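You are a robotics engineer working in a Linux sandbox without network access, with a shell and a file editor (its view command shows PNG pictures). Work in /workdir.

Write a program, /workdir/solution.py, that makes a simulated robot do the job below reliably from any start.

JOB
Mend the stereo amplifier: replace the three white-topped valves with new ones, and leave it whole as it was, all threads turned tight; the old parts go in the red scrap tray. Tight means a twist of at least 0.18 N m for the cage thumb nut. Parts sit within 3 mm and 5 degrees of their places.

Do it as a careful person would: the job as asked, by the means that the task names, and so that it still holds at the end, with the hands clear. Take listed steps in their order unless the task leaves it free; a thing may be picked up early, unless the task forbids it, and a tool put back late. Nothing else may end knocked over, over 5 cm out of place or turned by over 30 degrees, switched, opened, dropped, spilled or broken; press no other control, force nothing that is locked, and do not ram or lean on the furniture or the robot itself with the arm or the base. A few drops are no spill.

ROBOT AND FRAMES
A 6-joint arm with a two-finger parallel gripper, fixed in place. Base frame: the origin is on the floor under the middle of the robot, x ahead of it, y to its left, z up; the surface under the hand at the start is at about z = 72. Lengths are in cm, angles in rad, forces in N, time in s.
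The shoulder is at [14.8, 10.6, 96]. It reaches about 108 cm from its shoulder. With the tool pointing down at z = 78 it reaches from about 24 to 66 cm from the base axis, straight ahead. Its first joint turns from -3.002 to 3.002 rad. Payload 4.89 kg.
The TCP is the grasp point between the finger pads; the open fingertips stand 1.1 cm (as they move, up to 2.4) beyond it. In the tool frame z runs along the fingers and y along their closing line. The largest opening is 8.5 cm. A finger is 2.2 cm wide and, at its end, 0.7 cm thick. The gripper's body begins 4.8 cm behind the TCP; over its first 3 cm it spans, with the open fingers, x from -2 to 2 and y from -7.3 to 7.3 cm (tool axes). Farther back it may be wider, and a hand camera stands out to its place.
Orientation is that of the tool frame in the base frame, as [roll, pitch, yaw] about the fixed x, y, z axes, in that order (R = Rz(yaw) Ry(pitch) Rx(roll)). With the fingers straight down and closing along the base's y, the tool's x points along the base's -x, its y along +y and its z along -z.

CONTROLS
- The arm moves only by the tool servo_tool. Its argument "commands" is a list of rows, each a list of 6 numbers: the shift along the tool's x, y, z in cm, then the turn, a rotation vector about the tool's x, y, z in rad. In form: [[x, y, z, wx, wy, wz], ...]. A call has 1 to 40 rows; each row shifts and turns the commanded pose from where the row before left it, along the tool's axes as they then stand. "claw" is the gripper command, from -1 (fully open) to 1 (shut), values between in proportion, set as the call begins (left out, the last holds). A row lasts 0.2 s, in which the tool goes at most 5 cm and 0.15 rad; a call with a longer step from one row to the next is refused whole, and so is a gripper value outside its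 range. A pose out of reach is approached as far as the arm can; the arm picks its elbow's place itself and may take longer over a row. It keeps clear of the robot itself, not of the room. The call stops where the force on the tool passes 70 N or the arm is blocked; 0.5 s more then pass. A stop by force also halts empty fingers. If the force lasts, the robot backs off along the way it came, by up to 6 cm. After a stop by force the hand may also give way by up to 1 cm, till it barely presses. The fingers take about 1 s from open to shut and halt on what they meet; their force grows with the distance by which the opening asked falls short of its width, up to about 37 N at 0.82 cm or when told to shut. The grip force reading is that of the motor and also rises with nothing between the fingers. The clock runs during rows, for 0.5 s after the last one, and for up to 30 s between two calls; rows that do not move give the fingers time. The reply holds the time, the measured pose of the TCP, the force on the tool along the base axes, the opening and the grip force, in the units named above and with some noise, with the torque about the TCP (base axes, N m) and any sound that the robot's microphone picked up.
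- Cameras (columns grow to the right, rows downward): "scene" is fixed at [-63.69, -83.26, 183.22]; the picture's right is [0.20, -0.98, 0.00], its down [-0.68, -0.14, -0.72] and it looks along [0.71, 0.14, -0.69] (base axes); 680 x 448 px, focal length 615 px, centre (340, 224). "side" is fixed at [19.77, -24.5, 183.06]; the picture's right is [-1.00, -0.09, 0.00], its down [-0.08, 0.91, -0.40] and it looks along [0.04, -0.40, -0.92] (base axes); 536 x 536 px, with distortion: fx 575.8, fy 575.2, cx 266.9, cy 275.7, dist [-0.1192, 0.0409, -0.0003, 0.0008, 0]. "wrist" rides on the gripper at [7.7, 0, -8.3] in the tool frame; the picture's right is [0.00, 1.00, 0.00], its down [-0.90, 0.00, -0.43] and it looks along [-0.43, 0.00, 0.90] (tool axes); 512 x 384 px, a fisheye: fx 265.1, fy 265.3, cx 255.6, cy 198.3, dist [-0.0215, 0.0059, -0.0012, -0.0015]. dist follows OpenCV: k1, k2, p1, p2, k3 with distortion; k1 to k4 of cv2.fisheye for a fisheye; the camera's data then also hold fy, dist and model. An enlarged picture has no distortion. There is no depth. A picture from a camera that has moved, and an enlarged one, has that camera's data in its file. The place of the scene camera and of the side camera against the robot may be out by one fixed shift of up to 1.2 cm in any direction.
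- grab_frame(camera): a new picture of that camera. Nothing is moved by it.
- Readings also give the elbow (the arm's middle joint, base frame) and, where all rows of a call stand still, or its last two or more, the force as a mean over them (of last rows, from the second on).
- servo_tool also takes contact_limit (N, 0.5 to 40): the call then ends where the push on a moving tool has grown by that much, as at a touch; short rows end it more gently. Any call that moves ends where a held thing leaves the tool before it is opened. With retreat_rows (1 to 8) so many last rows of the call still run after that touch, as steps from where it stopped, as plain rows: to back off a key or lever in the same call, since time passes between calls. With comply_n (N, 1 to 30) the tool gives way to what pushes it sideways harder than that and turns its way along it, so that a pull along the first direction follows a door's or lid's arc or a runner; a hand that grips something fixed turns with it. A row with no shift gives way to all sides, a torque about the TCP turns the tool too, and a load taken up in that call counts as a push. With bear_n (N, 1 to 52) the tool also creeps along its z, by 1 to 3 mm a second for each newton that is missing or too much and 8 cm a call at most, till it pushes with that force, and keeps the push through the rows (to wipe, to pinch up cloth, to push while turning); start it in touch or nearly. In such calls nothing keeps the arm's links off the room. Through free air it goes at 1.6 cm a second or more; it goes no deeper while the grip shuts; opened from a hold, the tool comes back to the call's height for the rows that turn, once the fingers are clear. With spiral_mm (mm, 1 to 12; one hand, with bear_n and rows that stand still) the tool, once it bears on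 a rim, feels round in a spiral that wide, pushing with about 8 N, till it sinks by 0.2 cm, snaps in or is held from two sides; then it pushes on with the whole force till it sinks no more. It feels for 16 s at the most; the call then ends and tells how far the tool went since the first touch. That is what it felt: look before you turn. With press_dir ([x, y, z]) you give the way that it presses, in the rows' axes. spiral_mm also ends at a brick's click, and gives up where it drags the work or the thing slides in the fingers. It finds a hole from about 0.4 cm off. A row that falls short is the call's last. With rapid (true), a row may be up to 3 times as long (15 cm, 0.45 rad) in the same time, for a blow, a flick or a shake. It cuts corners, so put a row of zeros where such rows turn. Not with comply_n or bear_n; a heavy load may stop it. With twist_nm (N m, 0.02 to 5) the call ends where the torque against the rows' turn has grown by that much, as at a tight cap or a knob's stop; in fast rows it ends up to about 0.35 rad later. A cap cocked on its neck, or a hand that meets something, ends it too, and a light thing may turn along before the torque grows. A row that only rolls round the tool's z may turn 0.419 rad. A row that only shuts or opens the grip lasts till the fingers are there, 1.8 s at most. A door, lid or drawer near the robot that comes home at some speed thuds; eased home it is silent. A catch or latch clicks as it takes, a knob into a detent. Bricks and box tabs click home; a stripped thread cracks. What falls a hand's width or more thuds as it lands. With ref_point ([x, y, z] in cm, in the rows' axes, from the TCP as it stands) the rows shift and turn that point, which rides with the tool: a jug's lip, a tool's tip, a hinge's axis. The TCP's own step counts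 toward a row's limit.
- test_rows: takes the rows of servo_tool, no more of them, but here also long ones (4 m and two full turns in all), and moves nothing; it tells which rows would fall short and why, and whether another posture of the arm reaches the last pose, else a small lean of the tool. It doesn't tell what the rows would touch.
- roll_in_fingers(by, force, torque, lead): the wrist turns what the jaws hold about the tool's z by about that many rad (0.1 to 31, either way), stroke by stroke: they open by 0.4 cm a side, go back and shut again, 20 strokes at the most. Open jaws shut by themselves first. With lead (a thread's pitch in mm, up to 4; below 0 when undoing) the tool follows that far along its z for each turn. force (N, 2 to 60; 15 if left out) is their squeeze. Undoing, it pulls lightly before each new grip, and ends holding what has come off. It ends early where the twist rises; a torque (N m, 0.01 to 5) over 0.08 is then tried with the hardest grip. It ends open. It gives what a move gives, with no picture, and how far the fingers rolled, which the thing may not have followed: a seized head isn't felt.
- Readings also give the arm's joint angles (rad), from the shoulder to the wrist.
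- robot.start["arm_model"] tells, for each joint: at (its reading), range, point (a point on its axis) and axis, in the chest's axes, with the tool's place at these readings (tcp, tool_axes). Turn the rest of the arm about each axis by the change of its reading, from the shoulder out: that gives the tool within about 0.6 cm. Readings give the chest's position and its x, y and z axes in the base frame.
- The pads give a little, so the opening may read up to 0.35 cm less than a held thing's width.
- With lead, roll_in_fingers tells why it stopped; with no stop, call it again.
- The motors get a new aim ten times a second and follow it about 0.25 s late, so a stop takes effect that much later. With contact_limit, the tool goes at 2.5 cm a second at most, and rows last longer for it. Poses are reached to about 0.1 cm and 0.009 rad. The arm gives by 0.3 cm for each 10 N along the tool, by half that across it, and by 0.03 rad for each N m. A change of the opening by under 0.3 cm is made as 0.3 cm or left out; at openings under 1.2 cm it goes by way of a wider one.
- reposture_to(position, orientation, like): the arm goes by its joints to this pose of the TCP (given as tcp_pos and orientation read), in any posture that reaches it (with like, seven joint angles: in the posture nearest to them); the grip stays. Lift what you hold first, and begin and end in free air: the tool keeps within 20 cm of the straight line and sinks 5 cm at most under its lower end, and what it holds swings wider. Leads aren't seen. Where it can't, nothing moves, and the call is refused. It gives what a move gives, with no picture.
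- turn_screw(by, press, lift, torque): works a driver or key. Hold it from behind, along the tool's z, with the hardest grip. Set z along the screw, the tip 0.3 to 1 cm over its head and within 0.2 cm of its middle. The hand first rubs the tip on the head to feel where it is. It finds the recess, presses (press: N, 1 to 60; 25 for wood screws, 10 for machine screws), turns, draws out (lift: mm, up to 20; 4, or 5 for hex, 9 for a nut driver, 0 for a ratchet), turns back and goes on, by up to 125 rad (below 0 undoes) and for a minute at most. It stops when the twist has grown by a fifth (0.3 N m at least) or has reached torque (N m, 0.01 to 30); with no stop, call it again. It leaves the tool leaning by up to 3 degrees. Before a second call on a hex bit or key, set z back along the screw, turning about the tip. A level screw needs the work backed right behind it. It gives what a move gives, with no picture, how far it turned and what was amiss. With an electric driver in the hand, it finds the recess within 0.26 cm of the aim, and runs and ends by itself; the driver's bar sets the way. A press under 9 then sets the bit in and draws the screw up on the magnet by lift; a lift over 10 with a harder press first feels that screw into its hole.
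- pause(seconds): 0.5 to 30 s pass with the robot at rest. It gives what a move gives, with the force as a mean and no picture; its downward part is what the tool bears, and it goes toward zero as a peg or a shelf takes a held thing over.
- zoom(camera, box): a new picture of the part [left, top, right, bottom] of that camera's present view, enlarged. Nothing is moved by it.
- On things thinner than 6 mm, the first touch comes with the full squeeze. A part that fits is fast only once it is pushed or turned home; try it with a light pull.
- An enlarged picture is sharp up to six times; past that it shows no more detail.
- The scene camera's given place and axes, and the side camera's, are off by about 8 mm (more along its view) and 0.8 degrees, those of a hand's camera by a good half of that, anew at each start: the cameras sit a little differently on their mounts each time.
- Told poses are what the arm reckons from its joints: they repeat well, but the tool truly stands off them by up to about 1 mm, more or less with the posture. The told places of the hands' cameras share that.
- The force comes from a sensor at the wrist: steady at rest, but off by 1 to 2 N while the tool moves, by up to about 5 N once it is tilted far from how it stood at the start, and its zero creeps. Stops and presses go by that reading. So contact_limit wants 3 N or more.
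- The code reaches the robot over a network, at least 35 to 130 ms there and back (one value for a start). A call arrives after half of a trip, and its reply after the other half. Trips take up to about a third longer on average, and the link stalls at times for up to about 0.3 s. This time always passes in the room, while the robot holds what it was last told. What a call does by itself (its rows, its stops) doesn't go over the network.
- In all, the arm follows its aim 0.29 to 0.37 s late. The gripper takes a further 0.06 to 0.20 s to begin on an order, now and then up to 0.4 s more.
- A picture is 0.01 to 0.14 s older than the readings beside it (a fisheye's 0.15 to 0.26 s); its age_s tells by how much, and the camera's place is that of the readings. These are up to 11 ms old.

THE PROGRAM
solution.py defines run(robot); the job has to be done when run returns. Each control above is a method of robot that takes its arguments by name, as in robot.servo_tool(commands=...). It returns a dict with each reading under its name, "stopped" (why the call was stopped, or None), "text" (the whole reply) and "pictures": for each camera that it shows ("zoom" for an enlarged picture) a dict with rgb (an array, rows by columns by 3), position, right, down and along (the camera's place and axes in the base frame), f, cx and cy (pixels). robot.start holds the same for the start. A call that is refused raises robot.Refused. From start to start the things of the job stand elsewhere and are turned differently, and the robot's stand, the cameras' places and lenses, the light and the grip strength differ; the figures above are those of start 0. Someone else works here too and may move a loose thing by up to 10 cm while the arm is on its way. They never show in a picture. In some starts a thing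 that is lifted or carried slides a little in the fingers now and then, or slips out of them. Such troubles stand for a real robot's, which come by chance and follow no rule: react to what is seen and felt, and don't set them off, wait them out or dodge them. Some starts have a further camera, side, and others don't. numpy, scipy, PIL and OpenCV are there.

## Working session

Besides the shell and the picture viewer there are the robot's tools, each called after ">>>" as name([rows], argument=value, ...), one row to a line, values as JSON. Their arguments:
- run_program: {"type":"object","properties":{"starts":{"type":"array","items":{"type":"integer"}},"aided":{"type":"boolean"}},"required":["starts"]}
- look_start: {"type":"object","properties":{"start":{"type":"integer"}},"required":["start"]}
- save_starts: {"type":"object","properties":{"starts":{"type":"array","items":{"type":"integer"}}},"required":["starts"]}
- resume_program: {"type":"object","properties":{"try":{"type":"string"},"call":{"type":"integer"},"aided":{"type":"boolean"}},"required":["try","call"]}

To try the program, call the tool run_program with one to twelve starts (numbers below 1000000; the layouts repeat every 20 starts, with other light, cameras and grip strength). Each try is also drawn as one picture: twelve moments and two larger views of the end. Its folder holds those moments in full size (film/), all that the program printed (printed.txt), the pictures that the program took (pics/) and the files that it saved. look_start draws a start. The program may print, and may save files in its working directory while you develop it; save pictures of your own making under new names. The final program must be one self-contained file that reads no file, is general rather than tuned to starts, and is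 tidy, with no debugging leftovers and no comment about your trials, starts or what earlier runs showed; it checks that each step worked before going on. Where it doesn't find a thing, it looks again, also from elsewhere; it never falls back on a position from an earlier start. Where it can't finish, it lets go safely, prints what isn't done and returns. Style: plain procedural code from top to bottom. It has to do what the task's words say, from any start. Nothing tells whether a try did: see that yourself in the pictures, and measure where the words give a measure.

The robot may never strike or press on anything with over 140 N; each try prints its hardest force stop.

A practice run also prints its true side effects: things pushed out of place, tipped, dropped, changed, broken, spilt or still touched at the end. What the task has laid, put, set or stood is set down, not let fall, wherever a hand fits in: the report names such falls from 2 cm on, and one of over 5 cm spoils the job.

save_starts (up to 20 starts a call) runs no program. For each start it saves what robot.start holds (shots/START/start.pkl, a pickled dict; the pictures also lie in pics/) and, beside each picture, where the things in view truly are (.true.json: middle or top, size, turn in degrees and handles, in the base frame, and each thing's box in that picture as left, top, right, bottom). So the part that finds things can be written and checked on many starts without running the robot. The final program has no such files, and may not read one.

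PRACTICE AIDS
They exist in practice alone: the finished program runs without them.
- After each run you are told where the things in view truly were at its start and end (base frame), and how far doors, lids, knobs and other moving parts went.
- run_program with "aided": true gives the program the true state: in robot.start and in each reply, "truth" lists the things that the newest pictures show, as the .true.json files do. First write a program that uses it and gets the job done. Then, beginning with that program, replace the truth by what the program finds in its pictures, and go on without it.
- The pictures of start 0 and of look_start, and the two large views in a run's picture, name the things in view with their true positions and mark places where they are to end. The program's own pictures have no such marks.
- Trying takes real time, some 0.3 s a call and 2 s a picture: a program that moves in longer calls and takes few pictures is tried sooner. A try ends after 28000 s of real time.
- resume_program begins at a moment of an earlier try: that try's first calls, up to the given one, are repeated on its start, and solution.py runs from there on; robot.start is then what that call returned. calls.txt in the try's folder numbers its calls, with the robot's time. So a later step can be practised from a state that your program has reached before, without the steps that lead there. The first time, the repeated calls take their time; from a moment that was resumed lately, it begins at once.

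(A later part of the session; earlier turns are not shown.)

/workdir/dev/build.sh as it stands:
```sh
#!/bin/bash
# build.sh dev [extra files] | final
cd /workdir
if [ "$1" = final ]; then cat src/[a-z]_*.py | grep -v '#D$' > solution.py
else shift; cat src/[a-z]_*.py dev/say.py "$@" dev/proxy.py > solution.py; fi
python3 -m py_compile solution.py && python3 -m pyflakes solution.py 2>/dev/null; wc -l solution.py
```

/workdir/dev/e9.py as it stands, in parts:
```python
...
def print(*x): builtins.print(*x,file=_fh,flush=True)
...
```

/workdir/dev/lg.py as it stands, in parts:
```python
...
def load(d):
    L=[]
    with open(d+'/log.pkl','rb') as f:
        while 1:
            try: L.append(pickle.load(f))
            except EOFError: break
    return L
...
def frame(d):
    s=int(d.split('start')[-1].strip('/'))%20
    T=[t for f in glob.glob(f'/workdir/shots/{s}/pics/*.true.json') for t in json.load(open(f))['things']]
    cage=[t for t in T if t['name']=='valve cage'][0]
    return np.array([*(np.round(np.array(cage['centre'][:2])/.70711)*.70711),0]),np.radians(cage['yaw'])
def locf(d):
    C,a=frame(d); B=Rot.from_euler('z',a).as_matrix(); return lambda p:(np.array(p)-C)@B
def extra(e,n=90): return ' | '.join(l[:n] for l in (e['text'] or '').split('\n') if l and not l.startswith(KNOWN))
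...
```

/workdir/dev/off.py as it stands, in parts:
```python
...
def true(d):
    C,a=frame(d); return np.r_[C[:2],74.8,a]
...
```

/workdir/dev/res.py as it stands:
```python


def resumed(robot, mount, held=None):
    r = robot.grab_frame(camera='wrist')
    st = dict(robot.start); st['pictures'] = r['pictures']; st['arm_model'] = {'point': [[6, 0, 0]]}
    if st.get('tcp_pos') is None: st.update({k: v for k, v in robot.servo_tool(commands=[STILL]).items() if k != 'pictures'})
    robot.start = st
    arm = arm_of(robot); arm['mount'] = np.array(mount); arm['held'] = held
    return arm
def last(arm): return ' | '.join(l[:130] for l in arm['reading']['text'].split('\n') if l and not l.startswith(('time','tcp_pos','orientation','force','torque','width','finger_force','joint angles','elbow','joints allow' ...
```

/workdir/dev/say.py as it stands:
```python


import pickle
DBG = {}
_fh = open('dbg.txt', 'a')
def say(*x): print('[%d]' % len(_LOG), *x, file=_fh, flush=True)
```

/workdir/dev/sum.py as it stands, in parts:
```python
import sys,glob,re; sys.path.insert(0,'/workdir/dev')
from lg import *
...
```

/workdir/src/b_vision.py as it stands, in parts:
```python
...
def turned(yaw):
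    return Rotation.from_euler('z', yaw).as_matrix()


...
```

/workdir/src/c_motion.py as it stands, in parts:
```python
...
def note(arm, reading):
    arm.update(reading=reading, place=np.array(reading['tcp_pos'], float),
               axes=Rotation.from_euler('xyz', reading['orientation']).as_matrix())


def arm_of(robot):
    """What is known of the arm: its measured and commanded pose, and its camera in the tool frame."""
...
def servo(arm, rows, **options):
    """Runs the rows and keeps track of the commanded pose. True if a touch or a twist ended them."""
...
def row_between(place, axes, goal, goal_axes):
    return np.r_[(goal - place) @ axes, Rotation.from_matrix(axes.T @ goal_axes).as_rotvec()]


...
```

```bash
cd /workdir; python3 - <<'E'
import pickle,sys,numpy as np
sys.path.insert(0,'dev')
from lg import *
for s in range(20):
    st=pickle.load(open(f'shots/{s}/start.pkl','rb'))
    loc=locf(f'x_start{s}')
    C,a=frame(f'x_start{s}')
    print(s,st['tcp_pos'],st['joint angles'][:5],'amp',C[:2],'loc',loc(st['tcp_pos']), 'base',loc([0,0,0])[:2])
st=pickle.load(open(f'shots/2/start.pkl','rb')); print(st['arm_model'])
E
cat dev/kin.py; python3 dev/lg.py runs/016_start37 0 2000 | grep -n "take_nut\|find_nut" | head -40 | cut -c1-260
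```

```text
0 [58.46, -26.23, 109.79] [-0.695, 0.192, 0.0, 1.473, 1.663] amp [ 22.63 -60.81] loc [-49.79   0.88 109.79] base [-27. -59.]
1 [49.7, -25.93, 118.71] [-0.803, 0.002, 0.0, 1.457, 1.457] amp [ 29.7  -46.67] loc [-28.81  -0.52 118.71] base [-12. -54.]
2 [40.5, -21.73, 112.93] [-0.897, -0.253, 0.0, 1.826, 1.571] amp [ 26.16 -64.35] loc [-40.27 -20.   112.93] base [-27. -64.]
3 [19.76, -57.35, 110.87] [-1.566, 0.197, 0.0, 1.44, 1.637] amp [ 26.16 -57.28] loc [  4.58  -4.48 110.87] base [-22. -59.]
4 [52.77, -16.13, 118.76] [-0.607, -0.031, 0.0, 1.487, 1.456] amp [ 33.23 -57.28] loc [-42.91 -15.28 118.76] base [-17. -64.]
5 [38.07, -48.6, 113.44] [-1.22, 0.176, 0.0, 1.4, 1.576] amp [ 22.63 -60.81] loc [-19.55   2.28 113.44] base [-27. -59.]
6 [7.29, -55.58, 113.21] [-1.791, 0.112, 0.0, 1.48, 1.592] amp [ 22.63 -46.67] loc [ 17.15  -4.54 113.21] base [-17. -49.]
7 [35.9, -26.63, 113.14] [-1.066, -0.276, 0.0, 1.834, 1.564] amp [ 33.23 -57.28] loc [-23.55 -19.78 113.14] base [-17. -64.]
8 [18.28, -39.53, 118.37] [-1.6, -0.232, 0.0, 1.67, 1.44] amp [ 36.77 -60.81] loc [ -1.97 -28.12 118.37] base [-17. -69.]
9 [19.98, -43.04, 118.99] [-1.557, -0.134, 0.0, 1.574, 1.442] amp [ 36.77 -60.81] loc [ -0.69 -24.44 118.99] base [-17. -69.]
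10 [16.82, -50.78, 110.3] [-1.621, 0.028, 0.0, 1.646, 1.674] amp [ 29.7  -60.81] loc [  2.01 -16.2  110.3 ] base [-22. -64.]
11 [21.5, -51.76, 118.36] [-1.531, 0.079, 0.0, 1.384, 1.464] amp [ 26.16 -50.2 ] loc [  4.4   -2.2  118.36] base [-17. -54.]
12 [39.15, -26.48, 110.98] [-0.995, -0.209, 0.0, 1.841, 1.632] amp [ 19.09 -57.28] loc [-35.96  -7.59 110.98] base [-27. -54.]
13 [10.49, -46.96, 111.03] [-1.763, -0.091, 0.0, 1.74, 1.649] amp [ 19.09 -57.28] loc [ -1.21 -13.38 111.03] base [-27. -54.]
14 [-1.31, -49.32, 113.65] [-1.99, -0.028, 0.0, 1.614, 1.587] amp [ 29.7  -60.81] loc [ 13.8  -30.05 113.65] base [-22. -64.]
15 [35.34, 43.44, 113.28] [0.719, 0.035, 0.0, 1.56, 1.595] amp [60.81 29.7 ] loc [-27.73  -8.29 113.28] base [-22. -64.]
16 [48.44, -29.42, 111.11] [-0.869, 0.019, 0.0, 1.634, 1.653] amp [ 26.16 -64.35] loc [-40.45  -8.94 111.11] base [-27. -64.]
17 [26.14, -47.57, 113.24] [-1.433, 0.017, 0.0, 1.581, 1.597] amp [ 15.56 -53.74] loc [-11.85   3.12 113.24] base [-27. -49.]
18 [-5.29, -55.79, 128.49] [-2.009, 0.218, 0.0, 0.955, 1.173] amp [ 26.16 -43.13] loc [ 31.19 -13.29 128.49] base [-12. -49.]
19 [49.07, -27.09, 119.19] [-0.827, 0.005, 0.0, 1.442, 1.447] amp [ 26.16 -64.35] loc [-42.54 -10.15 119.19] base [-27. -64.]
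{'at': [-0.8971, -0.25395, 0.0, 1.82474, 1.5701, 1.57132, -0.89727], 'range': [[-2.96706, 2.96706], [-1.65806, 1.95477], [0.0, 0.0], [0.03491, 2.86234], [-1.15192, 4.76475], [-2.96706, 2.96706], [-3.05433, 3.05433]], 'point': [[6.0, 0.0, 0.0], [16.79, 8.61, 0.0], [16.79, 8.61, 0.0], [-0.11, 8.78, 41.14], [24.34, -21.86, 41.13], [34.27, -13.93, 41.13], [40.5, -21.75, 31.12]], 'axis': [[0.0, 0.0, 1.0], [0.7816, 0.6238, 0.0], [0.0, 0.0, 0.0], [0.7816, 0.6238, 0.0], [-0.7816, -0.6238, 0.0], [-0.6238, 0.7816, 0.0009], [-0.0009, 0.0004, -1.0]], 'slides': [False, False, False, False, False, False, False], 'tcp': [40.48, -21.74, 16.92], 'tool_axes': [[-1.0, -0.0001, 0.0009], [-0.0001, 1.0, 0.0004], [-0.0009, 0.0004, -1.0]]}
import pickle, json, glob, numpy as np
from scipy.spatial.transform import Rotation as Rot
from scipy.optimize import least_squares
def load(s):
    d=pickle.load(open(f'/workdir/shots/{s}/start.pkl','rb'))
    T=[t for f in glob.glob(f'/workdir/shots/{s}/pics/*.true.json') for t in json.load(open(f))['things']]
    cage=[t for t in T if t['name']=='valve cage'][0]
    a=np.radians(cage['yaw']); B=Rot.from_euler('z',a).as_matrix(); C=np.array([*cage['centre'][:2],0])
    return d,C,B
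def fk(m,q):
    R=np.eye(3); t=np.zeros(3); pts=[]
    for i in range(7):
        p=np.array(m['point'][i]); pts.append(R@p+t+[0,0,96])
        Ri=Rot.from_rotvec(np.array(m['axis'][i])*(q[i]-m['at'][i])).as_matrix()
        t=t+R@(p-Ri@p); R=R@Ri
    return R@np.array(m['tcp'])+t+[0,0,96], R@np.array(m['tool_axes']).T, np.array(pts)
def ik(m,p,R,q0):
    def f(q):
        a,b,_=fk(m,q); return np.r_[a-p,30*Rot.from_matrix(b@R.T).as_rotvec(),q[2]]
    r=least_squares(f,q0); return r.x,np.abs(r.fun).max()
def down(a): return np.array([[np.cos(a),np.sin(a),0],[np.sin(a),-np.cos(a),0],[0,0,-1.]]).T
if __name__=='__main__':
  np.set_printoptions(precision=2,suppress=True,linewidth=200)
  for s in (0,1,2,4,6,8,12,15,17,18):
    d,C,B=load(s); m=d['arm_model']
    print(s,'base local',B.T@(np.array([6,0,0])-C))
    for x in (25,35):
        tilt=np.radians(55)
        Rl=Rot.from_euler('x',tilt).as_matrix()@down(np.pi/2)
        foot=np.array([x,16,75.9]); p=foot-7.4*Rl[:,2]
        q0=np.array([np.arctan2(*(C+B@p)[1::-1])-.2,.6,0,1.2,1.2,1.57,0])
        q,e=ik(m,C+B@p,B@Rl,q0); pts=(fk(m,q)[2]-C)@B
        print('   ',x,q,round(e,2),'w1',pts[4],'w2',pts[5],'w3',pts[6])
    for nm,p,ang in (('valve',[6.9,0,87.5],np.pi),('valve',[6.9,0,87.5],0),('nut',[10.8,0,105],-np.pi/2),('cage',[-28,-4,107],np.pi)):
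        p=np.array(p); q0=np.array([np.arctan2(*(C+B@p)[1::-1])-.2,.4,0,1.2,1.6,1.57,0])
        q,e=ik(m,C+B@p,B@down(ang),q0); print('   ',nm,round(ang,1),q[[0,3,6]],round(e,2),end=';')
    print()
382:381 t806.6 [ 0.07 -0.05 99.25] F[-0.5, 0.4, -0.5] Tz0.05 w3.9 q-0.86 4  take_nut:736<fit_nut:793<persist:1020 
383:382 t808.3 [-5.39 -9.95 97.23] F[-0.3, -0.1, 0.0] Tz0.02 w3.87 q-0.95 5  take_nut:736<fit_nut:793<persist:1020 
385:384 t809.6 [-5.39 -9.94 97.23] F[0.0, 0.0, 0.1] Tz0.02 w4.48 q-0.95 1 {'claw': -0.04705882352941182} take_nut:742<fit_nut:793<persist:1020 
386:385 t811.0 [-5.39 -9.94 97.23] F[-0.4, 0.0, 0.8] Tz0.02 w4.48 q-0.95 3  take_nut:743<fit_nut:793<persist:1020 
387:386 t812.5 [-5.39 -9.98 90.17] F[-0.3, 0.5, 0.2] Tz0.05 w4.48 q-0.95 4  take_nut:743<fit_nut:793<persist:1020 
388:387 t818.5 [-5.36 -9.96 80.59] F[0.0, 0.5, 0.5] Tz0.04 w4.48 q-0.95 26 {'contact_limit': 6} take_nut:744<fit_nut:793<persist:1020 
392:391 t824.2 [-5.38 -9.97 97.2 ] F[0.3, 0.5, 0.1] Tz0.02 w6.02 q-0.95 5  take_nut:736<fit_nut:793<persist:1020 
396:395 t826.2 [-5.38 -9.97 97.21] F[0.2, 0.7, 0.8] Tz0.02 w4.48 q-0.95 1 {'claw': -0.04705882352941182} take_nut:742<fit_nut:793<persist:1020 
397:396 t827.9 [-14.6   -7.83  97.24] F[0.0, 0.6, 0.2] Tz0.03 w4.48 q-0.51 5  take_nut:743<fit_nut:793<persist:1020 
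398:397 t829.5 [-14.53  -7.8   90.16] F[0.2, 0.4, 0.9] Tz0.03 w4.48 q-0.51 4  take_nut:743<fit_nut:793<persist:1020 
399:398 t834.9 [-14.49  -7.77  81.56] F[-0.3, 1.3, 0.7] Tz0.02 w4.48 q-0.51 26 {'contact_limit': 6} take_nut:744<fit_nut:793<persist:1020 stopped in row 24: the force on the tool changed by as much as was asked; the commanded po
402:401 t840.5 [-14.57  -7.83  97.26] F[-0.5, 0.7, 0.6] Tz0.05 w6.02 q-0.76 5  take_nut:736<fit_nut:793<persist:1020 
404:403 t842.0 [-14.57  -7.83  97.26] F[-0.4, 0.8, 0.6] Tz0.04 w4.48 q-0.76 1 {'claw': -0.04705882352941182} take_nut:742<fit_nut:793<persist:1020 
405:404 t843.5 [-14.57  -7.83  97.27] F[-0.1, 0.2, 0.2] Tz0.02 w4.48 q-0.51 4  take_nut:743<fit_nut:793<persist:1020 
406:405 t845.0 [-14.6   -7.85  90.16] F[0.1, 0.3, 0.3] Tz0.03 w4.48 q-0.51 4  take_nut:743<fit_nut:793<persist:1020 
407:406 t850.4 [-14.58  -7.82  81.53] F[0.0, 0.6, 0.8] Tz0.02 w4.48 q-0.51 26 {'contact_limit': 6} take_nut:744<fit_nut:793<persist:1020 stopped in row 24: the force on the tool changed by as much as was asked; the commanded po
410:409 t856.1 [-14.6   -7.85  97.37] F[0.0, 1.0, 0.6] Tz0.04 w6.02 q-0.76 5  take_nut:736<fit_nut:793<persist:1020 
412:411 t857.5 [-14.6   -7.85  97.37] F[0.1, 0.2, 0.5] Tz0.03 w4.48 q-0.75 1 {'claw': -0.04705882352941182} take_nut:742<fit_nut:793<persist:1020 
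413:412 t859.1 [-14.54  -7.79  97.29] F[-0.3, 0.3, 0.6] Tz0.03 w4.48 q-0.51 4  take_nut:743<fit_nut:793<persist:1020 
414:413 t860.6 [-14.55  -7.81  90.25] F[0.4, 0.3, 0.5] Tz0.04 w4.48 q-0.51 4  take_nut:743<fit_nut:793<persist:1020 
415:414 t866.0 [-14.53  -7.81  81.54] F[-0.6, 1.5, 2.1] Tz0.02 w4.48 q-0.51 26 {'contact_limit': 6} take_nut:744<fit_nut:793<persist:1020 stopped in row 24: the force on the tool changed by as much as was asked; the commanded po
```

```bash
cd /workdir; python3 - <<'E'
import json,glob,sys
sys.path.insert(0,'dev')
from lg import *
loc=locf('x_start0')
seen=set()
for f in glob.glob('shots/0/pics/*.true.json'):
    for t in json.load(open(f))['things']:
        k=(t['name'],tuple(t.get('centre',t.get('top'))))
        if k in seen: continue
        seen.add(k); print(t['name'],loc(t.get('centre',t.get('top'))),{q:t[q] for q in t if q not in('name','centre','box')})
E
ls runs/016_start37/pics | tail -12; tail -30 runs/016_start37/dbg.txt; cat dev/mont.py
```

```text
valve cage [ 0.01 -0.03 86.4 ] {'size': [24.4, 6.8, 12.8], 'yaw': -135.0, 'tilt': 0, 'foot_top_z': [80.0, 92.8]}
mirror-topped valve [-34.57  11.5   79.6 ] {'size': [3.1, 3.1, 8.5], 'yaw': -135.0, 'tilt': 0, 'foot_top_z': [75.3, 83.8]}
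mirror-topped valve [-29.05  11.5   79.6 ] {'size': [3.1, 3.1, 8.5], 'yaw': -135.0, 'tilt': 0, 'foot_top_z': [75.3, 83.8]}
mirror-topped valve [ 2.27 -0.03 84.4 ] {'size': [3.1, 3.1, 8.5], 'yaw': -135.0, 'tilt': 0, 'foot_top_z': [80.1, 88.6]}
mirror-topped valve [-23.54  11.5   79.6 ] {'size': [3.1, 3.1, 8.5], 'yaw': -135.0, 'tilt': 0, 'foot_top_z': [75.3, 83.8]}
cage thumb nut [-10.81   0.04  90.6 ] {'size': [2.8, 2.8, 1.4], 'yaw': -135.0, 'tilt': 0, 'foot_top_z': [89.9, 91.3]}
cage thumb nut [10.76 -0.03 90.6 ] {'size': [2.8, 2.8, 1.4], 'yaw': -135.0, 'tilt': 0, 'foot_top_z': [89.9, 91.3]}
white-topped valve [-6.92 -0.03 84.4 ] {'size': [3.1, 3.1, 8.5], 'yaw': -135.0, 'tilt': 0, 'foot_top_z': [80.1, 88.6]}
white-topped valve [-2.32  0.04 84.4 ] {'size': [3.1, 3.1, 8.5], 'yaw': -135.0, 'tilt': 0, 'foot_top_z': [80.1, 88.6]}
white-topped valve [ 6.87  0.04 84.4 ] {'size': [3.1, 3.1, 8.5], 'yaw': -135.0, 'tilt': 0, 'foot_top_z': [80.1, 88.6]}
scrap [29.99 11.57 75.2 ] {'top': [9.6, -90.2, 75.2], 'size': [16.4, 11.4], 'yaw': -135.0}
blue lead plug [-51.75  12.98  72.7 ] {'size': [1.4, 1.4, 3.4], 'yaw': 137.0, 'tilt': 90, 'foot_top_z': [72.0, 73.4]}
teal band t-shirt [-70.06  -4.06  75.1 ] {'corners': [[77.2, -16.6, 72.4], [78.7, -2.5, 72.2], [60.1, -4.4, 72.7], [61.0, -14.9, 73.1]], 'top_z': 82.7, 'own_corners': [[64.6, -13.2, 72.2], [68.4, -8.8, 72.1], [78.6, -12.9, 72.1], [60.2, -6.9, 72.1]], 'lies_open': 0.21, 'neck': [77.1, -1.9, 72.2]}
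blue lead plug [-51.68  19.98  72.7 ] {'size': [1.4, 1.4, 3.4], 'yaw': -46.0, 'tilt': 90, 'foot_top_z': [72.0, 73.4]}
blue jack lead [-66.95  16.59  72.4 ] {'corners': [[75.2, -36.5, 72.7], [90.7, -19.7, 72.3], [87.0, -16.4, 72.3], [70.2, -31.6, 72.7]], 'top_z': 72.7}
440_zoom.json
440_zoom.png
444_zoom.json
444_zoom.png
445_wrist.json
445_wrist.png
446_zoom.json
446_zoom.png
454_zoom.json
454_zoom.png
463_zoom.json
463_zoom.png
[347] valve touch 0.77 [ 0.   -0.    6.78]
[348] spiral None False
[351] valve touch 0.63 [ 0.   -0.    6.78]
[352] spiral stopped in row 3: it sank and bears again, or is held from two sides; the commanded pose is now the measured one True
[354] STEP fit_cage () 739.2
[359] cage 0.76 [-29.25  -4.92   0.  ] 0.007
[361] rings (0.51, 0) 0.9 [-0.06 -0.21  0.  ] [np.float64(0.51)]
[363] rings (0.51, 0) 0.83 [-0.23 -0.08  0.  ] [np.float64(0.515)]
[370] rings (0.51, 0) 0.75 [-0.    0.01  0.  ] [np.float64(0.504)]
[373] rings (0.51, 0) 0.47 [ 0.02 -0.02  0.  ] [np.float64(0.502)]
[373] cage in hand [-0.02 -0.    2.71] [10.78 -0.03  2.73]
[379] cage touch 0.01
[381] STEP fit_nut (0,) 805.1
[384] rings (1.4, 0) 0.77 [-0.03 -0.04  0.  ] [np.float64(1.407), np.float64(0.329)]
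[384] room 2.2 2.2
[389] rings (1.4, 0) 0.12 [-0.   -1.05  0.  ] [np.float64(1.392), np.float64(0.359)]
[389] MISHAP a nut has moved None
[391] STEP fit_nut (0,) 822.5
[393] rings (1.4, 0) 0 [-1.53  1.11  0.  ] [np.float64(1.392), np.float64(0.359)]
[395] rings (1.4, 0) 0.74 [ 0.09 -0.01  0.  ] [np.float64(1.377), np.float64(0.33)]
[395] room 1.4 0.5
[399] MISHAP something is in the way of the hand stopped in row 24: the force on the tool changed by as much as was asked; the commanded pose now lies on the row's line, as far along as the tool got
[401] STEP fit_nut (0,) 838.7
[403] rings (1.4, 0) 0.62 [-0.02  0.01  0.  ] [np.float64(1.379), np.float64(0.327)]
[403] room 1.4 0.5
[407] MISHAP something is in the way of the hand stopped in row 24: the force on the tool changed by as much as was asked; the commanded pose now lies on the row's line, as far along as the tool got
[409] STEP fit_nut (0,) 854.3
[411] rings (1.4, 0) 0.63 [ 0.01 -0.03  0.  ] [np.float64(1.393), np.float64(0.328)]
[411] room 1.4 0.4
[415] MISHAP something is in the way of the hand stopped in row 24: the force on the tool changed by as much as was asked; the commanded pose now lies on the row's line, as far along as the tool got
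import sys
from PIL import Image, ImageDraw
out,cols,size=sys.argv[1],int(sys.argv[2]),int(sys.argv[3]); fs=sys.argv[4:]
ims=[Image.open(f).convert('RGB') for f in fs]
ims=[im.resize((size,int(size*im.height/im.width)),Image.LANCZOS) for im in ims]
h=max(im.height for im in ims); rows=(len(ims)+cols-1)//cols
W=Image.new('RGB',(cols*size,rows*h))
for i,im in enumerate(ims):
    ImageDraw.Draw(im).text((3,3),fs[i].split('/')[-1] if len(set(f.split('/')[-1] for f in fs))>1 else fs[i],fill=(255,255,0)); W.paste(im,((i%cols)*size,(i//cols)*h))
W.save(out)
```

```bash
cd /workdir; ls runs/016_start37/pics/*.png | tail -22 | tr '\n' ' '; python3 dev/mont.py v/m.png 3 500 runs/016_start37/pics/445_wrist.png runs/016_start37/pics/446_zoom.png runs/016_start37/pics/00[0-9]_wrist.png $(ls runs/016_start37/pics/*_wrist.png | sed -n 2,4p)
```

```text
runs/016_start37/pics/292_wrist.png runs/016_start37/pics/298_wrist.png runs/016_start37/pics/301_wrist.png runs/016_start37/pics/313_wrist.png runs/016_start37/pics/318_zoom.png runs/016_start37/pics/321_zoom.png runs/016_start37/pics/351_zoom.png runs/016_start37/pics/354_zoom.png runs/016_start37/pics/378_zoom.png runs/016_start37/pics/381_zoom.png runs/016_start37/pics/408_wrist.png runs/016_start37/pics/410_zoom.png runs/016_start37/pics/412_zoom.png runs/016_start37/pics/419_zoom.png runs/016_start37/pics/423_zoom.png runs/016_start37/pics/434_zoom.png runs/016_start37/pics/440_zoom.png runs/016_start37/pics/444_zoom.png runs/016_start37/pics/445_wrist.png runs/016_start37/pics/446_zoom.png runs/016_start37/pics/454_zoom.png runs/016_start37/pics/463_zoom.png 
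```

View /workdir/v/m.png

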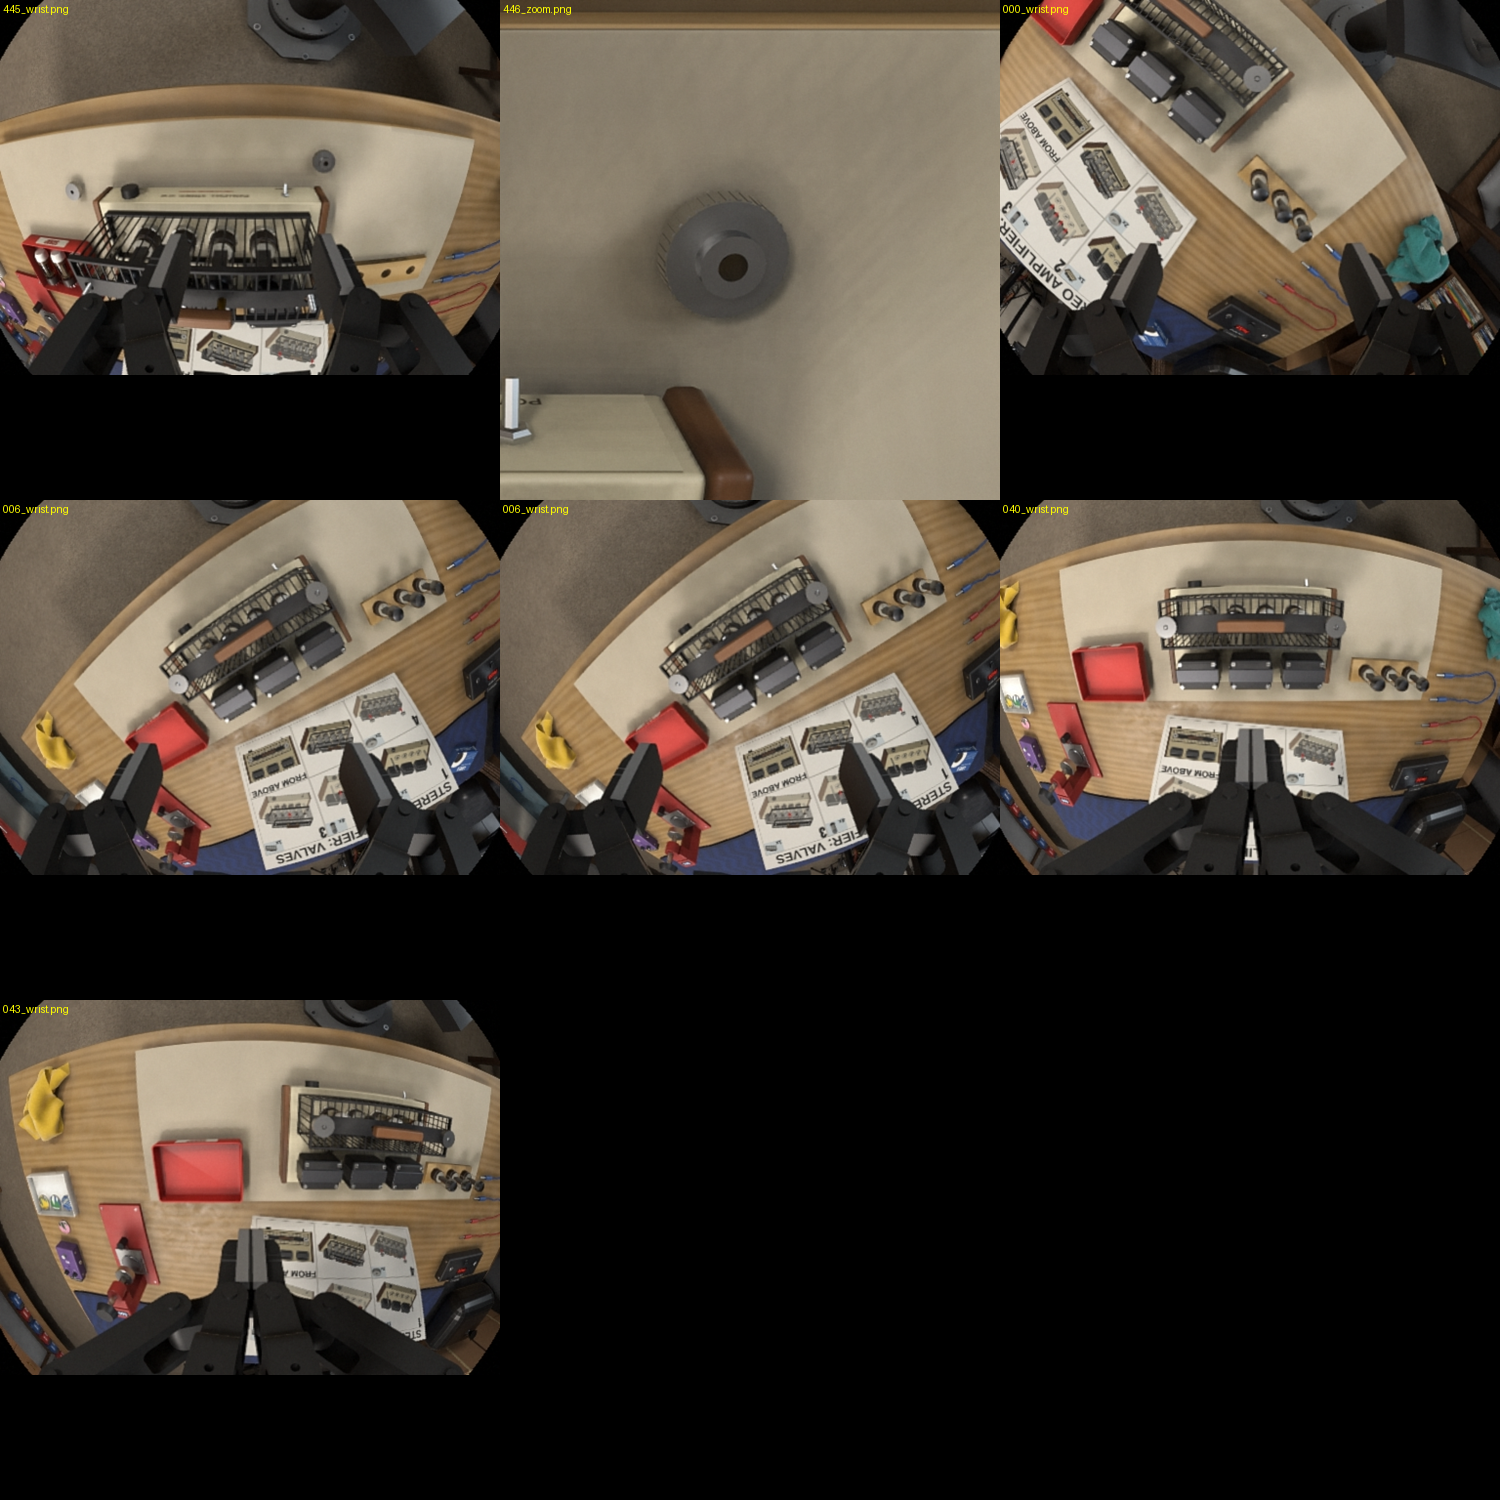

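```bash
cd /workdir; cat > dev/track.py <<'E'
import sys; sys.path.insert(0,'/workdir/dev')
from lg import *
d=sys.argv[1]; word=sys.argv[2]; L=load(d); loc=locf(d); prev=None
a,b=(int(sys.argv[3]),int(sys.argv[4])) if len(sys.argv)>3 else (0,9999)
for i,e in enumerate(L):
    if e.get('truth') is None or not a<=i<b: continue
    cur=sorted([(tuple(loc(t['centre']).round(1).tolist()),t.get('tilt')) for t in e['truth'] if word in t['name']])
    if prev is None or len(cur)!=len(prev) or any(np.linalg.norm(np.subtract(x[0],y[0]))>.5 or abs(x[1]-y[1])>3 for x,y in zip(cur,prev)):
        print(i,e['time'],loc(e['tcp_pos']) if e['tcp_pos'] else '',e['width'],'<'.join(s.split(':')[0] for s in e['stack'][-3:-1]),cur,extra(e,40)); prev=cur
E
python3 dev/track.py runs/016_start37 nut | cut -c1-250; cat runs/016_start37/printed.txt | tail
```

```text
0 0.0 [-15.66   5.94 110.86] 8.51 <module><_run_code [((-10.8, 0.0, 90.6), 0), ((10.8, 0.0, 90.6), 0)] 
90 141.4 [-10.75   0.02  92.45] 2.75 unscrew<remove_nut [((-10.8, 0.0, 91.3), 0), ((10.8, 0.0, 90.6), 0)] 
91 144.1 [-10.79  -0.02  93.23] 2.75 unscrew<remove_nut [((-10.9, -0.1, 92.1), 0), ((10.8, 0.0, 90.6), 0)] 
92 146.8 [-10.77  -0.02  96.28] 2.75 rise<remove_nut [((-10.9, -0.1, 95.1), 0), ((10.8, 0.0, 90.6), 0)] 
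93 148.2 [-10.79  -0.02  97.29] 2.75 set_down<remove_nut [((-10.9, -0.1, 96.1), 0), ((10.8, 0.0, 90.6), 0)] 
95 151.9 [ -5.43 -10.02  97.26] 2.75 set_down<remove_nut [((-5.4, -10.0, 96.1), 0), ((10.8, 0.0, 90.6), 0)] 
96 153.8 [ -5.4  -10.03  81.36] 2.75 set_down<remove_nut [((-5.4, -10.0, 80.2), 0), ((10.8, 0.0, 90.6), 0)] 
97 156.5 [ -5.45 -10.06  78.5 ] 2.75 set_down<remove_nut [((-5.4, -10.0, 77.3), 0), ((10.8, 0.0, 90.6), 0)] 
98 160.4 [ -5.43 -10.07  77.18] 2.75 set_down<remove_nut [((-5.4, -10.0, 76.0), 0), ((10.8, 0.0, 90.6), 0)] stopped in row 16: the force on the tool
134 246.1 [10.82  0.02 92.44] 2.72 unscrew<remove_nut [((-5.4, -10.0, 75.5), 0), ((10.8, 0.0, 91.2), 0)] 
135 248.9 [10.83  0.   93.24] 2.72 unscrew<remove_nut [((-5.4, -10.0, 75.5), 0), ((10.8, 0.0, 92.0), 0)] 
136 251.6 [10.81  0.01 96.31] 2.72 rise<remove_nut [((-5.4, -10.0, 75.5), 0), ((10.8, 0.0, 95.1), 0)] 
137 252.9 [10.8   0.   97.32] 2.72 set_down<remove_nut [((-5.4, -10.0, 75.5), 0), ((10.8, 0.1, 96.1), 0)] 
139 256.4 [21.06 -4.11 97.3 ] 2.69 set_down<remove_nut [((-5.4, -10.0, 75.5), 0), ((21.0, -4.1, 96.3), 0)] 
140 258.3 [21.08 -4.14 81.32] 2.69 set_down<remove_nut [((-5.4, -10.0, 75.5), 0), ((21.0, -4.1, 80.3), 0)] 
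141 260.9 [21.06 -4.15 78.53] 2.69 set_down<remove_nut [((-5.4, -10.0, 75.5), 0), ((21.0, -4.1, 77.5), 0)] 
142 264.9 [21.06 -4.08 77.15] 2.69 set_down<remove_nut [((-5.4, -10.0, 75.5), 0), ((21.0, -4.1, 76.1), 0)] stopped in row 17: the force on the tool
143 266.3 [21.06 -4.08 77.15] 4.29 set_down<remove_nut [((-5.4, -10.0, 75.5), 0), ((21.0, -4.1, 75.5), 0)] 
387 818.5 [-5.36 -9.96 80.59] 4.48 take_nut<fit_nut [((-14.6, -7.9, 75.5), 180), ((21.0, -4.1, 75.5), 0)] 
mishap fit_nut (0,) a nut has moved
mishap fit_nut (0,) something is in the way of the hand
mishap fit_nut (0,) something is in the way of the hand
mishap fit_nut (0,) something is in the way of the hand
Stopped because something is in the way of the hand. Not done: closing the amplifier.
```

```bash
cd /workdir; for r in 016_start25 016_start27 009_start13; do echo $r; python3 dev/track.py runs/$r nut 250 2000 | cut -c1-220 | head -8; done
cat > dev/e15.py <<'E'


def run(robot):
    arm = arm_of(robot)
    def arc(d, n):
        rows = []; p, R = arm['aim'], arm['aim_axes']
        for i in range(n):
            T = turned(d / n); q = arm['pivot'] + T @ (p - arm['pivot']); rows.append(row_between(p, R, q, T @ R).tolist()); p, R = q, T @ R
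        return rows
    say(robot.start['joint angles'])
    for d, n in ((0.02, 1), (0.3, 6), (0.8, 16), (-0.05, 1)):
        say('arc', d, robot.test_rows(commands=arc(d, n))['text'])
    for v in ((0, 0, 3), (0, 0, -3), (3, 0, 0), (-3, 0, 0), (0, 3, 0), (0, -3, 0), (10, 0, 0), (30, 0, 0)):
        say(v, robot.test_rows(commands=[row_between(arm['aim'], arm['aim_axes'], arm['aim'] + v, arm['aim_axes']).tolist()])['text'])
    try:
        servo(arm, arc(0.15, 4))
    except Mishap as m: say(m)
    say(arm['reading']['joint angles'], last(arm))
    say('arc', robot.test_rows(commands=arc(.3, 6))['text'])
    try:
        r = robot.reposture_to(position=[26, -64, 114.8], orientation=[3.14, 0, 1.9], like=[-1.4, .3, 0, 1.3, 1.6, 1.57, 0]); note(arm, r)
        say(r['text'])
    except robot.Refused as m: say('refused', m)
E
dev/build.sh dev dev/res.py dev/e15.py
```

```text
016_start25
250 502.4 [  6.74  -0.14 102.99] 3.07 go<scrap_valve [((-5.5, -9.9, 75.5), 0), ((5.5, -9.9, 75.5), 0)] 
425 1044.9 [-5.6  -9.96 97.27] 2.77 travel<fit_nut [((-5.6, -9.9, 95.5), 1), ((5.5, -9.9, 75.5), 0)] 
426 1046.7 [-10.9    0.04  97.28] 2.77 travel<fit_nut [((-10.9, 0.1, 95.5), 1), ((5.5, -9.9, 75.5), 0)] 
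427 1048.0 [-10.89   0.02  95.44] 2.77 start_thread<fit_nut [((-10.9, 0.1, 93.7), 1), ((5.5, -9.9, 75.5), 0)] 
429 1055.2 [-10.81  -0.09  92.99] 2.77 start_thread<fit_nut [((-10.8, 0.0, 91.2), 0), ((5.5, -9.9, 75.5), 0)] stopped in row 27: the force on the tool
431 1063.8 [-10.81  -0.02  93.65] 2.77 start_thread<fit_nut [((-10.8, 0.0, 91.9), 0), ((5.5, -9.9, 75.5), 0)] 
432 1066.0 [-10.82  -0.07  95.46] 2.77 start_thread<fit_nut [((-10.8, 0.0, 93.7), 0), ((5.5, -9.9, 75.5), 0)] 
435 1074.7 [-10.84  -0.11  93.  ] 2.77 start_thread<fit_nut [((-10.8, 0.0, 91.2), 0), ((5.5, -9.9, 75.5), 0)] stopped in row 27: the force on the tool
016_start27
250 482.7 [24.89  9.58 84.5 ] 3.08 go<scrap_valve [((-5.5, -10.0, 75.5), 0), ((5.5, -10.1, 75.5), 0)] 
399 828.0 [ -5.45 -10.07  97.33] 2.68 travel<fit_nut [((-5.5, -10.0, 95.6), 0), ((5.5, -10.1, 75.5), 0)] 
400 829.7 [-10.72   0.01  97.27] 2.68 travel<fit_nut [((-10.8, 0.1, 95.5), 0), ((5.5, -10.1, 75.5), 0)] 
401 831.0 [-10.72  -0.01  95.56] 2.68 start_thread<fit_nut [((-10.7, -0.0, 93.8), 0), ((5.5, -10.1, 75.5), 0)] 
402 837.0 [-10.78  -0.01  92.96] 2.68 start_thread<fit_nut [((-10.8, -0.0, 91.2), 0), ((5.5, -10.1, 75.5), 0)] stopped in row 27: the force on the tool
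440 922.7 [-10.79   0.04  92.31] 2.68 roll<fit_nut [((-10.8, -0.0, 90.6), 0), ((5.5, -10.1, 75.5), 0)] stopped in row 12: the torque grew by th
474 974.2 [  5.55 -10.08  97.26] 2.8 travel<fit_nut [((-10.8, -0.0, 90.6), 0), ((5.6, -10.0, 95.5), 0)] 
475 975.9 [10.83  0.05 97.26] 2.8 travel<fit_nut [((-10.8, -0.0, 90.6), 0), ((10.8, 0.1, 95.5), 0)] 
009_start13
250 427.6 [-2.25  0.05 87.93] 3.08 servo [((20.0, -8.0, 75.5), 0), ((26.0, -8.0, 75.5), 0)] 
308 513.7 [20.02 -8.05 77.27] 4.52 servo<go [((24.3, -2.1, 75.5), 3), ((26.0, -8.0, 75.5), 0)] 
347 570.1 [ 25.96  -8.07 100.14] 2.68 servo<go [((24.3, -2.1, 75.5), 0), ((26.0, -8.0, 98.3), 0)] 
348 572.0 [10.8   7.74 96.9 ] 2.68 go<nadir [((10.8, 7.8, 95.0), 0), ((24.3, -2.1, 75.5), 0)] 
350 573.2 [10.84 -0.01 97.  ] 2.68 servo<go [((10.8, 0.1, 95.1), 0), ((24.3, -2.1, 75.5), 0)] 
352 576.0 [10.75 -0.02 95.01] 2.68 servo<go [((10.7, -0.0, 93.1), 0), ((24.3, -2.1, 75.5), 0)] 
355 580.9 [10.84  0.03 93.05] 2.68 servo<go [((10.8, 0.0, 91.2), 0), ((24.3, -2.1, 75.5), 0)] stopped in row 21: the force on the tool
382 643.9 [10.79  0.01 92.44] 2.81 servo<spin [((10.8, 0.0, 90.6), 0), ((24.3, -2.1, 75.5), 0)] 
1125 solution.py
```

>>> run_program(starts=[22], aided=true)

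```text
start 22: the program ran to its end; ended at 6 s after 15 calls; force stops 0; side effects: none; picture: runs/017_start22/film.png
truly, at the start (base frame, cm): valve cage middle [26.2, -64.3, 86.4], turned -135.0 degrees; mirror-topped valve middle [58.7, -48.1, 79.6], turned -135.0 degrees; mirror-topped valve middle [54.8, -52.0, 79.6], turned -135.0 degrees; mirror-topped valve middle [24.5, -66.0, 84.4], turned -135.0 degrees; mirror-topped valve middle [50.9, -55.9, 79.6], turned -135.0 degrees; cage thumb nut middle [33.8, -56.7, 90.6], turned -135.0 degrees; cage thumb nut middle [18.5, -72.0, 90.6], turned -135.0 degrees; white-topped valve middle [31.1, -59.5, 84.4], turned -135.0 degrees; white-topped valve middle [27.8, -62.7, 84.4], turned -135.0 degrees; white-topped valve middle [21.3, -69.2, 84.4], turned -135.0 degrees; scrap top [13.1, -93.7, 75.2], turned -135.0 degrees
truly, at the end (base frame, cm): valve cage middle [26.2, -64.3, 86.4], turned -135.0 degrees; mirror-topped valve middle [58.7, -48.1, 79.6], turned -135.0 degrees; mirror-topped valve middle [54.8, -52.0, 79.6], turned -135.0 degrees; mirror-topped valve middle [24.5, -66.0, 84.4], turned -135.0 degrees; mirror-topped valve middle [50.9, -55.9, 79.6], turned -135.0 degrees; cage thumb nut middle [33.8, -56.7, 90.6], turned -135.0 degrees; cage thumb nut middle [18.5, -72.0, 90.6], turned -135.0 degrees; white-topped valve middle [31.1, -59.5, 84.4], turned -135.0 degrees; white-topped valve middle [27.8, -62.7, 84.4], turned -135.0 degrees; white-topped valve middle [21.3, -69.2, 84.4], turned -135.0 degrees; scrap top [13.1, -93.7, 75.2], turned -135.0 degrees; stereo amplifier middle [28.7, -66.8, 83.1], turned -135.0 degrees; beige repair board middle [28.3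, -66.5, 74.0], turned -135.0 degrees
```

```bash
cd /workdir; cat runs/017_start22/dbg.txt
```

```text
[1] [-2.126, 0.84, 0.0, 0.386, 1.223, 1.571, -2.126]
[2] arc 0.02 every row is in reach
[3] arc 0.3 every row is in reach
[4] arc 0.8 every row is in reach
[5] arc -0.05 every row is in reach
[6] (0, 0, 3) every row is in reach
[7] (0, 0, -3) would fall short: row 1 (row 1: the arm would meet the robot's body; short by 1.2 cm and 0.0 rad; no clear posture reaches the last pose from here; it does with the tool turned by [0.0, 0.524, 0.0] rad about the base axes)
[8] (3, 0, 0) every row is in reach
[9] (-3, 0, 0) every row is in reach
[10] (0, 3, 0) would fall short: row 1 (row 1: the arm would meet the robot's body; short by 2.5 cm and 0.0 rad; no clear posture reaches the last pose from here)
[11] (0, -3, 0) would fall short: row 1 (row 1: joint 3 at its end (1 is at the shoulder); short by 1.0 cm and 0.0 rad; no clear posture reaches the last pose from here)
[12] (10, 0, 0) would fall short: row 1 (row 1: the arm would meet the robot's body; short by 6.9 cm and 0.0 rad; another posture of the arm reaches the last pose)
[13] (30, 0, 0) would fall short: row 1 (row 1: the arm would meet the robot's body; short by 27.0 cm and 0.0 rad; another posture of the arm reaches the last pose)
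[14] [-1.974, 0.841, 0.0, 0.382, 1.222, 1.574, -2.126] 
[15] arc every row is in reach
[16] time: 5.9
tcp_pos: [26.02, -64.0, 114.84]
orientation: [3.138, -0.002, 1.9]
force: [-0.5, -0.4, 0.2]
torque: [0.05, -0.07, 0.01]
width: 8.53
finger_force: 0.0
joint angles: [-1.47, 0.407, 0.0, 1.063, 1.464, 1.569, -0.229]
elbow: [8.4, -16.62, 135.01]
chest position: [-0.01, -0.01, 96.0]
chest axes: [[1.0, 0.0001, 0.0], [-0.0001, 1.0, 0.0], [0.0, 0.0, 1.0]]
```

```bash
cd /workdir; for d in runs/016_start*; do echo $d $(grep -A1 "nut touch" $d/dbg.txt | cut -c1-48 | tr '\n' ' '); done; python3 dev/lg.py runs/016_start25 426 446 | cut -c1-300
```

```text
runs/016_start21
runs/016_start22
runs/016_start23
runs/016_start25 [430] nut touch -0.03 [431] spiral stopped in row 3: it sank and bears [436] nut touch -0.02 [437] spiral stopped in row 3: it sank and bears -- [519] nut touch -0.04 [520] spiral stopped in row 3: it sank and bears
runs/016_start27 [403] nut touch -0.08 [404] spiral stopped in row 3: it sank and bears -- [479] nut touch -0.07 [480] spiral stopped in row 3: it sank and bears [484] nut touch -0.06 [485] spiral stopped in row 3: it sank and bears
runs/016_start28 [345] nut touch -0.01 [346] spiral stopped in row 3: it sank and bears -- [415] nut touch -0.03 [416] spiral stopped in row 3: it sank and bears [421] nut touch -0.03 [422] spiral stopped in row 3: it sank and bears [427] nut touch -0.01 [428] spiral stopped in row 3: it sank and bears
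runs/016_start31 [346] nut touch -0.05 [347] spiral stopped in row 3: it sank and bears -- [416] nut touch -0.01 [417] spiral stopped in row 3: it sank and bears [422] nut touch -0.02 [423] spiral stopped in row 3: it sank and bears
runs/016_start32
runs/016_start35 [348] nut touch -0.07 [349] spiral stopped in row 3: it sank and bears -- [429] nut touch -0.11 [430] spiral stopped in row 3: it sank and bears
runs/016_start37
runs/016_start38 [337] nut touch 0.73 [338] spiral stopped in row 3: it sank and bears -- [408] nut touch 0.72 [409] spiral None False
runs/016_start39
426 t1046.7 [-10.9    0.04  97.28] F[-0.8, 0.3, -0.3] Tz0.02 w2.77 q-0.58 5  travel:383<fit_nut:794<persist:1020 
427 t1048.0 [-10.89   0.02  95.44] F[-0.4, 0.6, -0.2] Tz0.03 w2.77 q-0.58 3  start_thread:764<fit_nut:796<persist:1020 
428 t1049.4 [-10.89  -0.12  95.41] F[-0.3, 0.4, -0.5] Tz0.02 w2.77 q-0.59 3  start_thread:765<fit_nut:796<persist:1020 
429 t1055.2 [-10.81  -0.09  92.99] F[-0.4, 0.4, 0.3] Tz0.02 w2.77 q-0.59 34 {'contact_limit': 4} start_thread:766<fit_nut:796<persist:1020 stopped in row 27: the force on the tool changed by as much as was asked; the commanded po
430 t1061.1 [-10.8   -0.08  92.96] F[-0.2, 1.0, 0.7] Tz0.04 w2.77 q-0.60 3 {'bear_n': 10, 'spiral_mm': 4} start_thread:768<fit_nut:796<persist:1020 the tool went since the first touch: [0.01, -0.02, -0.03] | stopped in row 3: it sank and bears again, or is held from two sides; the commanded pose i
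431 t1063.8 [-10.81  -0.02  93.65] F[-0.3, 0.2, -0.6] Tz0.01 w2.77 q-0.60 10 {'contact_limit': 6} start_thread:769<fit_nut:796<persist:1020 
432 t1066.0 [-10.82  -0.07  95.46] F[-0.3, 0.6, -0.5] Tz0.01 w2.77 q-0.60 7  start_thread:771<fit_nut:796<persist:1020 
433 t1067.4 [-10.84   0.07  95.48] F[-0.6, 0.6, -0.9] Tz0.01 w2.77 q-0.59 3  start_thread:764<fit_nut:796<persist:1020 
434 t1068.7 [-10.9   -0.15  95.55] F[-0.4, 0.1, -0.8] Tz0.01 w2.77 q-0.59 3  start_thread:765<fit_nut:796<persist:1020 
435 t1074.7 [-10.84  -0.11  93.  ] F[-0.3, 0.7, 0.8] Tz0.03 w2.77 q-0.59 35 {'contact_limit': 4} start_thread:766<fit_nut:796<persist:1020 stopped in row 27: the force on the tool changed by as much as was asked; the commanded po
436 t1080.8 [-10.84  -0.07  92.97] F[-1.1, 0.9, 0.9] Tz0.06 w2.74 q-0.60 3 {'bear_n': 10, 'spiral_mm': 6} start_thread:768<fit_nut:796<persist:1020 the tool went since the first touch: [0.02, -0.03, -0.03] | stopped in row 3: it sank and bears again, or is held from two sides; the commanded pose i
437 t1082.4 [-10.84  -0.07  92.97] F[-0.6, 1.4, -0.8] Tz0.05 w2.74 q-0.60 10 {'contact_limit': 6} start_thread:769<fit_nut:796<persist:1020 stopped in row 5: the force on the tool changed by as much as was asked; the commanded pos
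438 t1083.8 [-10.84  -0.07  92.97] F[-0.2, 0.3, 0.1] Tz0.06 w2.74 q-0.60 3  start_thread:769<fit_nut:796<persist:1020 
439 t1085.1 [-10.84  -0.07  92.97] F[-0.1, 0.7, 0.1] Tz0.03 w3.74 q-0.60 1 {'claw': 0.11764705882352944} set_jaws:414<fit_nut:804<persist:1020 
440 t1087.1 [-10.84  -0.08  92.96] F[-0.1, 0.8, 0.4] Tz0.03 w3.74 q-2.85 6  roll:357<fit_nut:805<persist:1020 
441 t1088.5 [-10.85   0.06  93.06] F[-0.3, 1.0, 0.0] Tz0.03 w3.74 q-2.85 3  go:345<fit_nut:806<persist:1020 
442 t1089.8 [-10.81   0.02  93.07] F[-3.0, 0.6, 0.2] Tz0.0 w2.77 q-2.85 1 {'claw': 1} grip:419<fit_nut:807<persist:1020 
443 t1093.6 [-10.84   0.03  92.95] F[-0.3, 0.5, 3.0] Tz0.06 w2.77 q2.85 15 {'twist_nm': 0.15} roll:357<fit_nut:811<persist:1020 
444 t1094.7 [-10.81   0.01  92.84] F[-0.2, 0.6, 0.2] Tz0.03 w3.74 q2.85 1 {'claw': 0.11764705882352944} set_jaws:414<fit_nut:804<persist:1020 
445 t1098.6 [-10.83   0.02  92.85] F[-0.5, 0.5, 0.8] Tz0.03 w3.74 q-2.86 15  roll:357<fit_nut:805<persist:1020 
```

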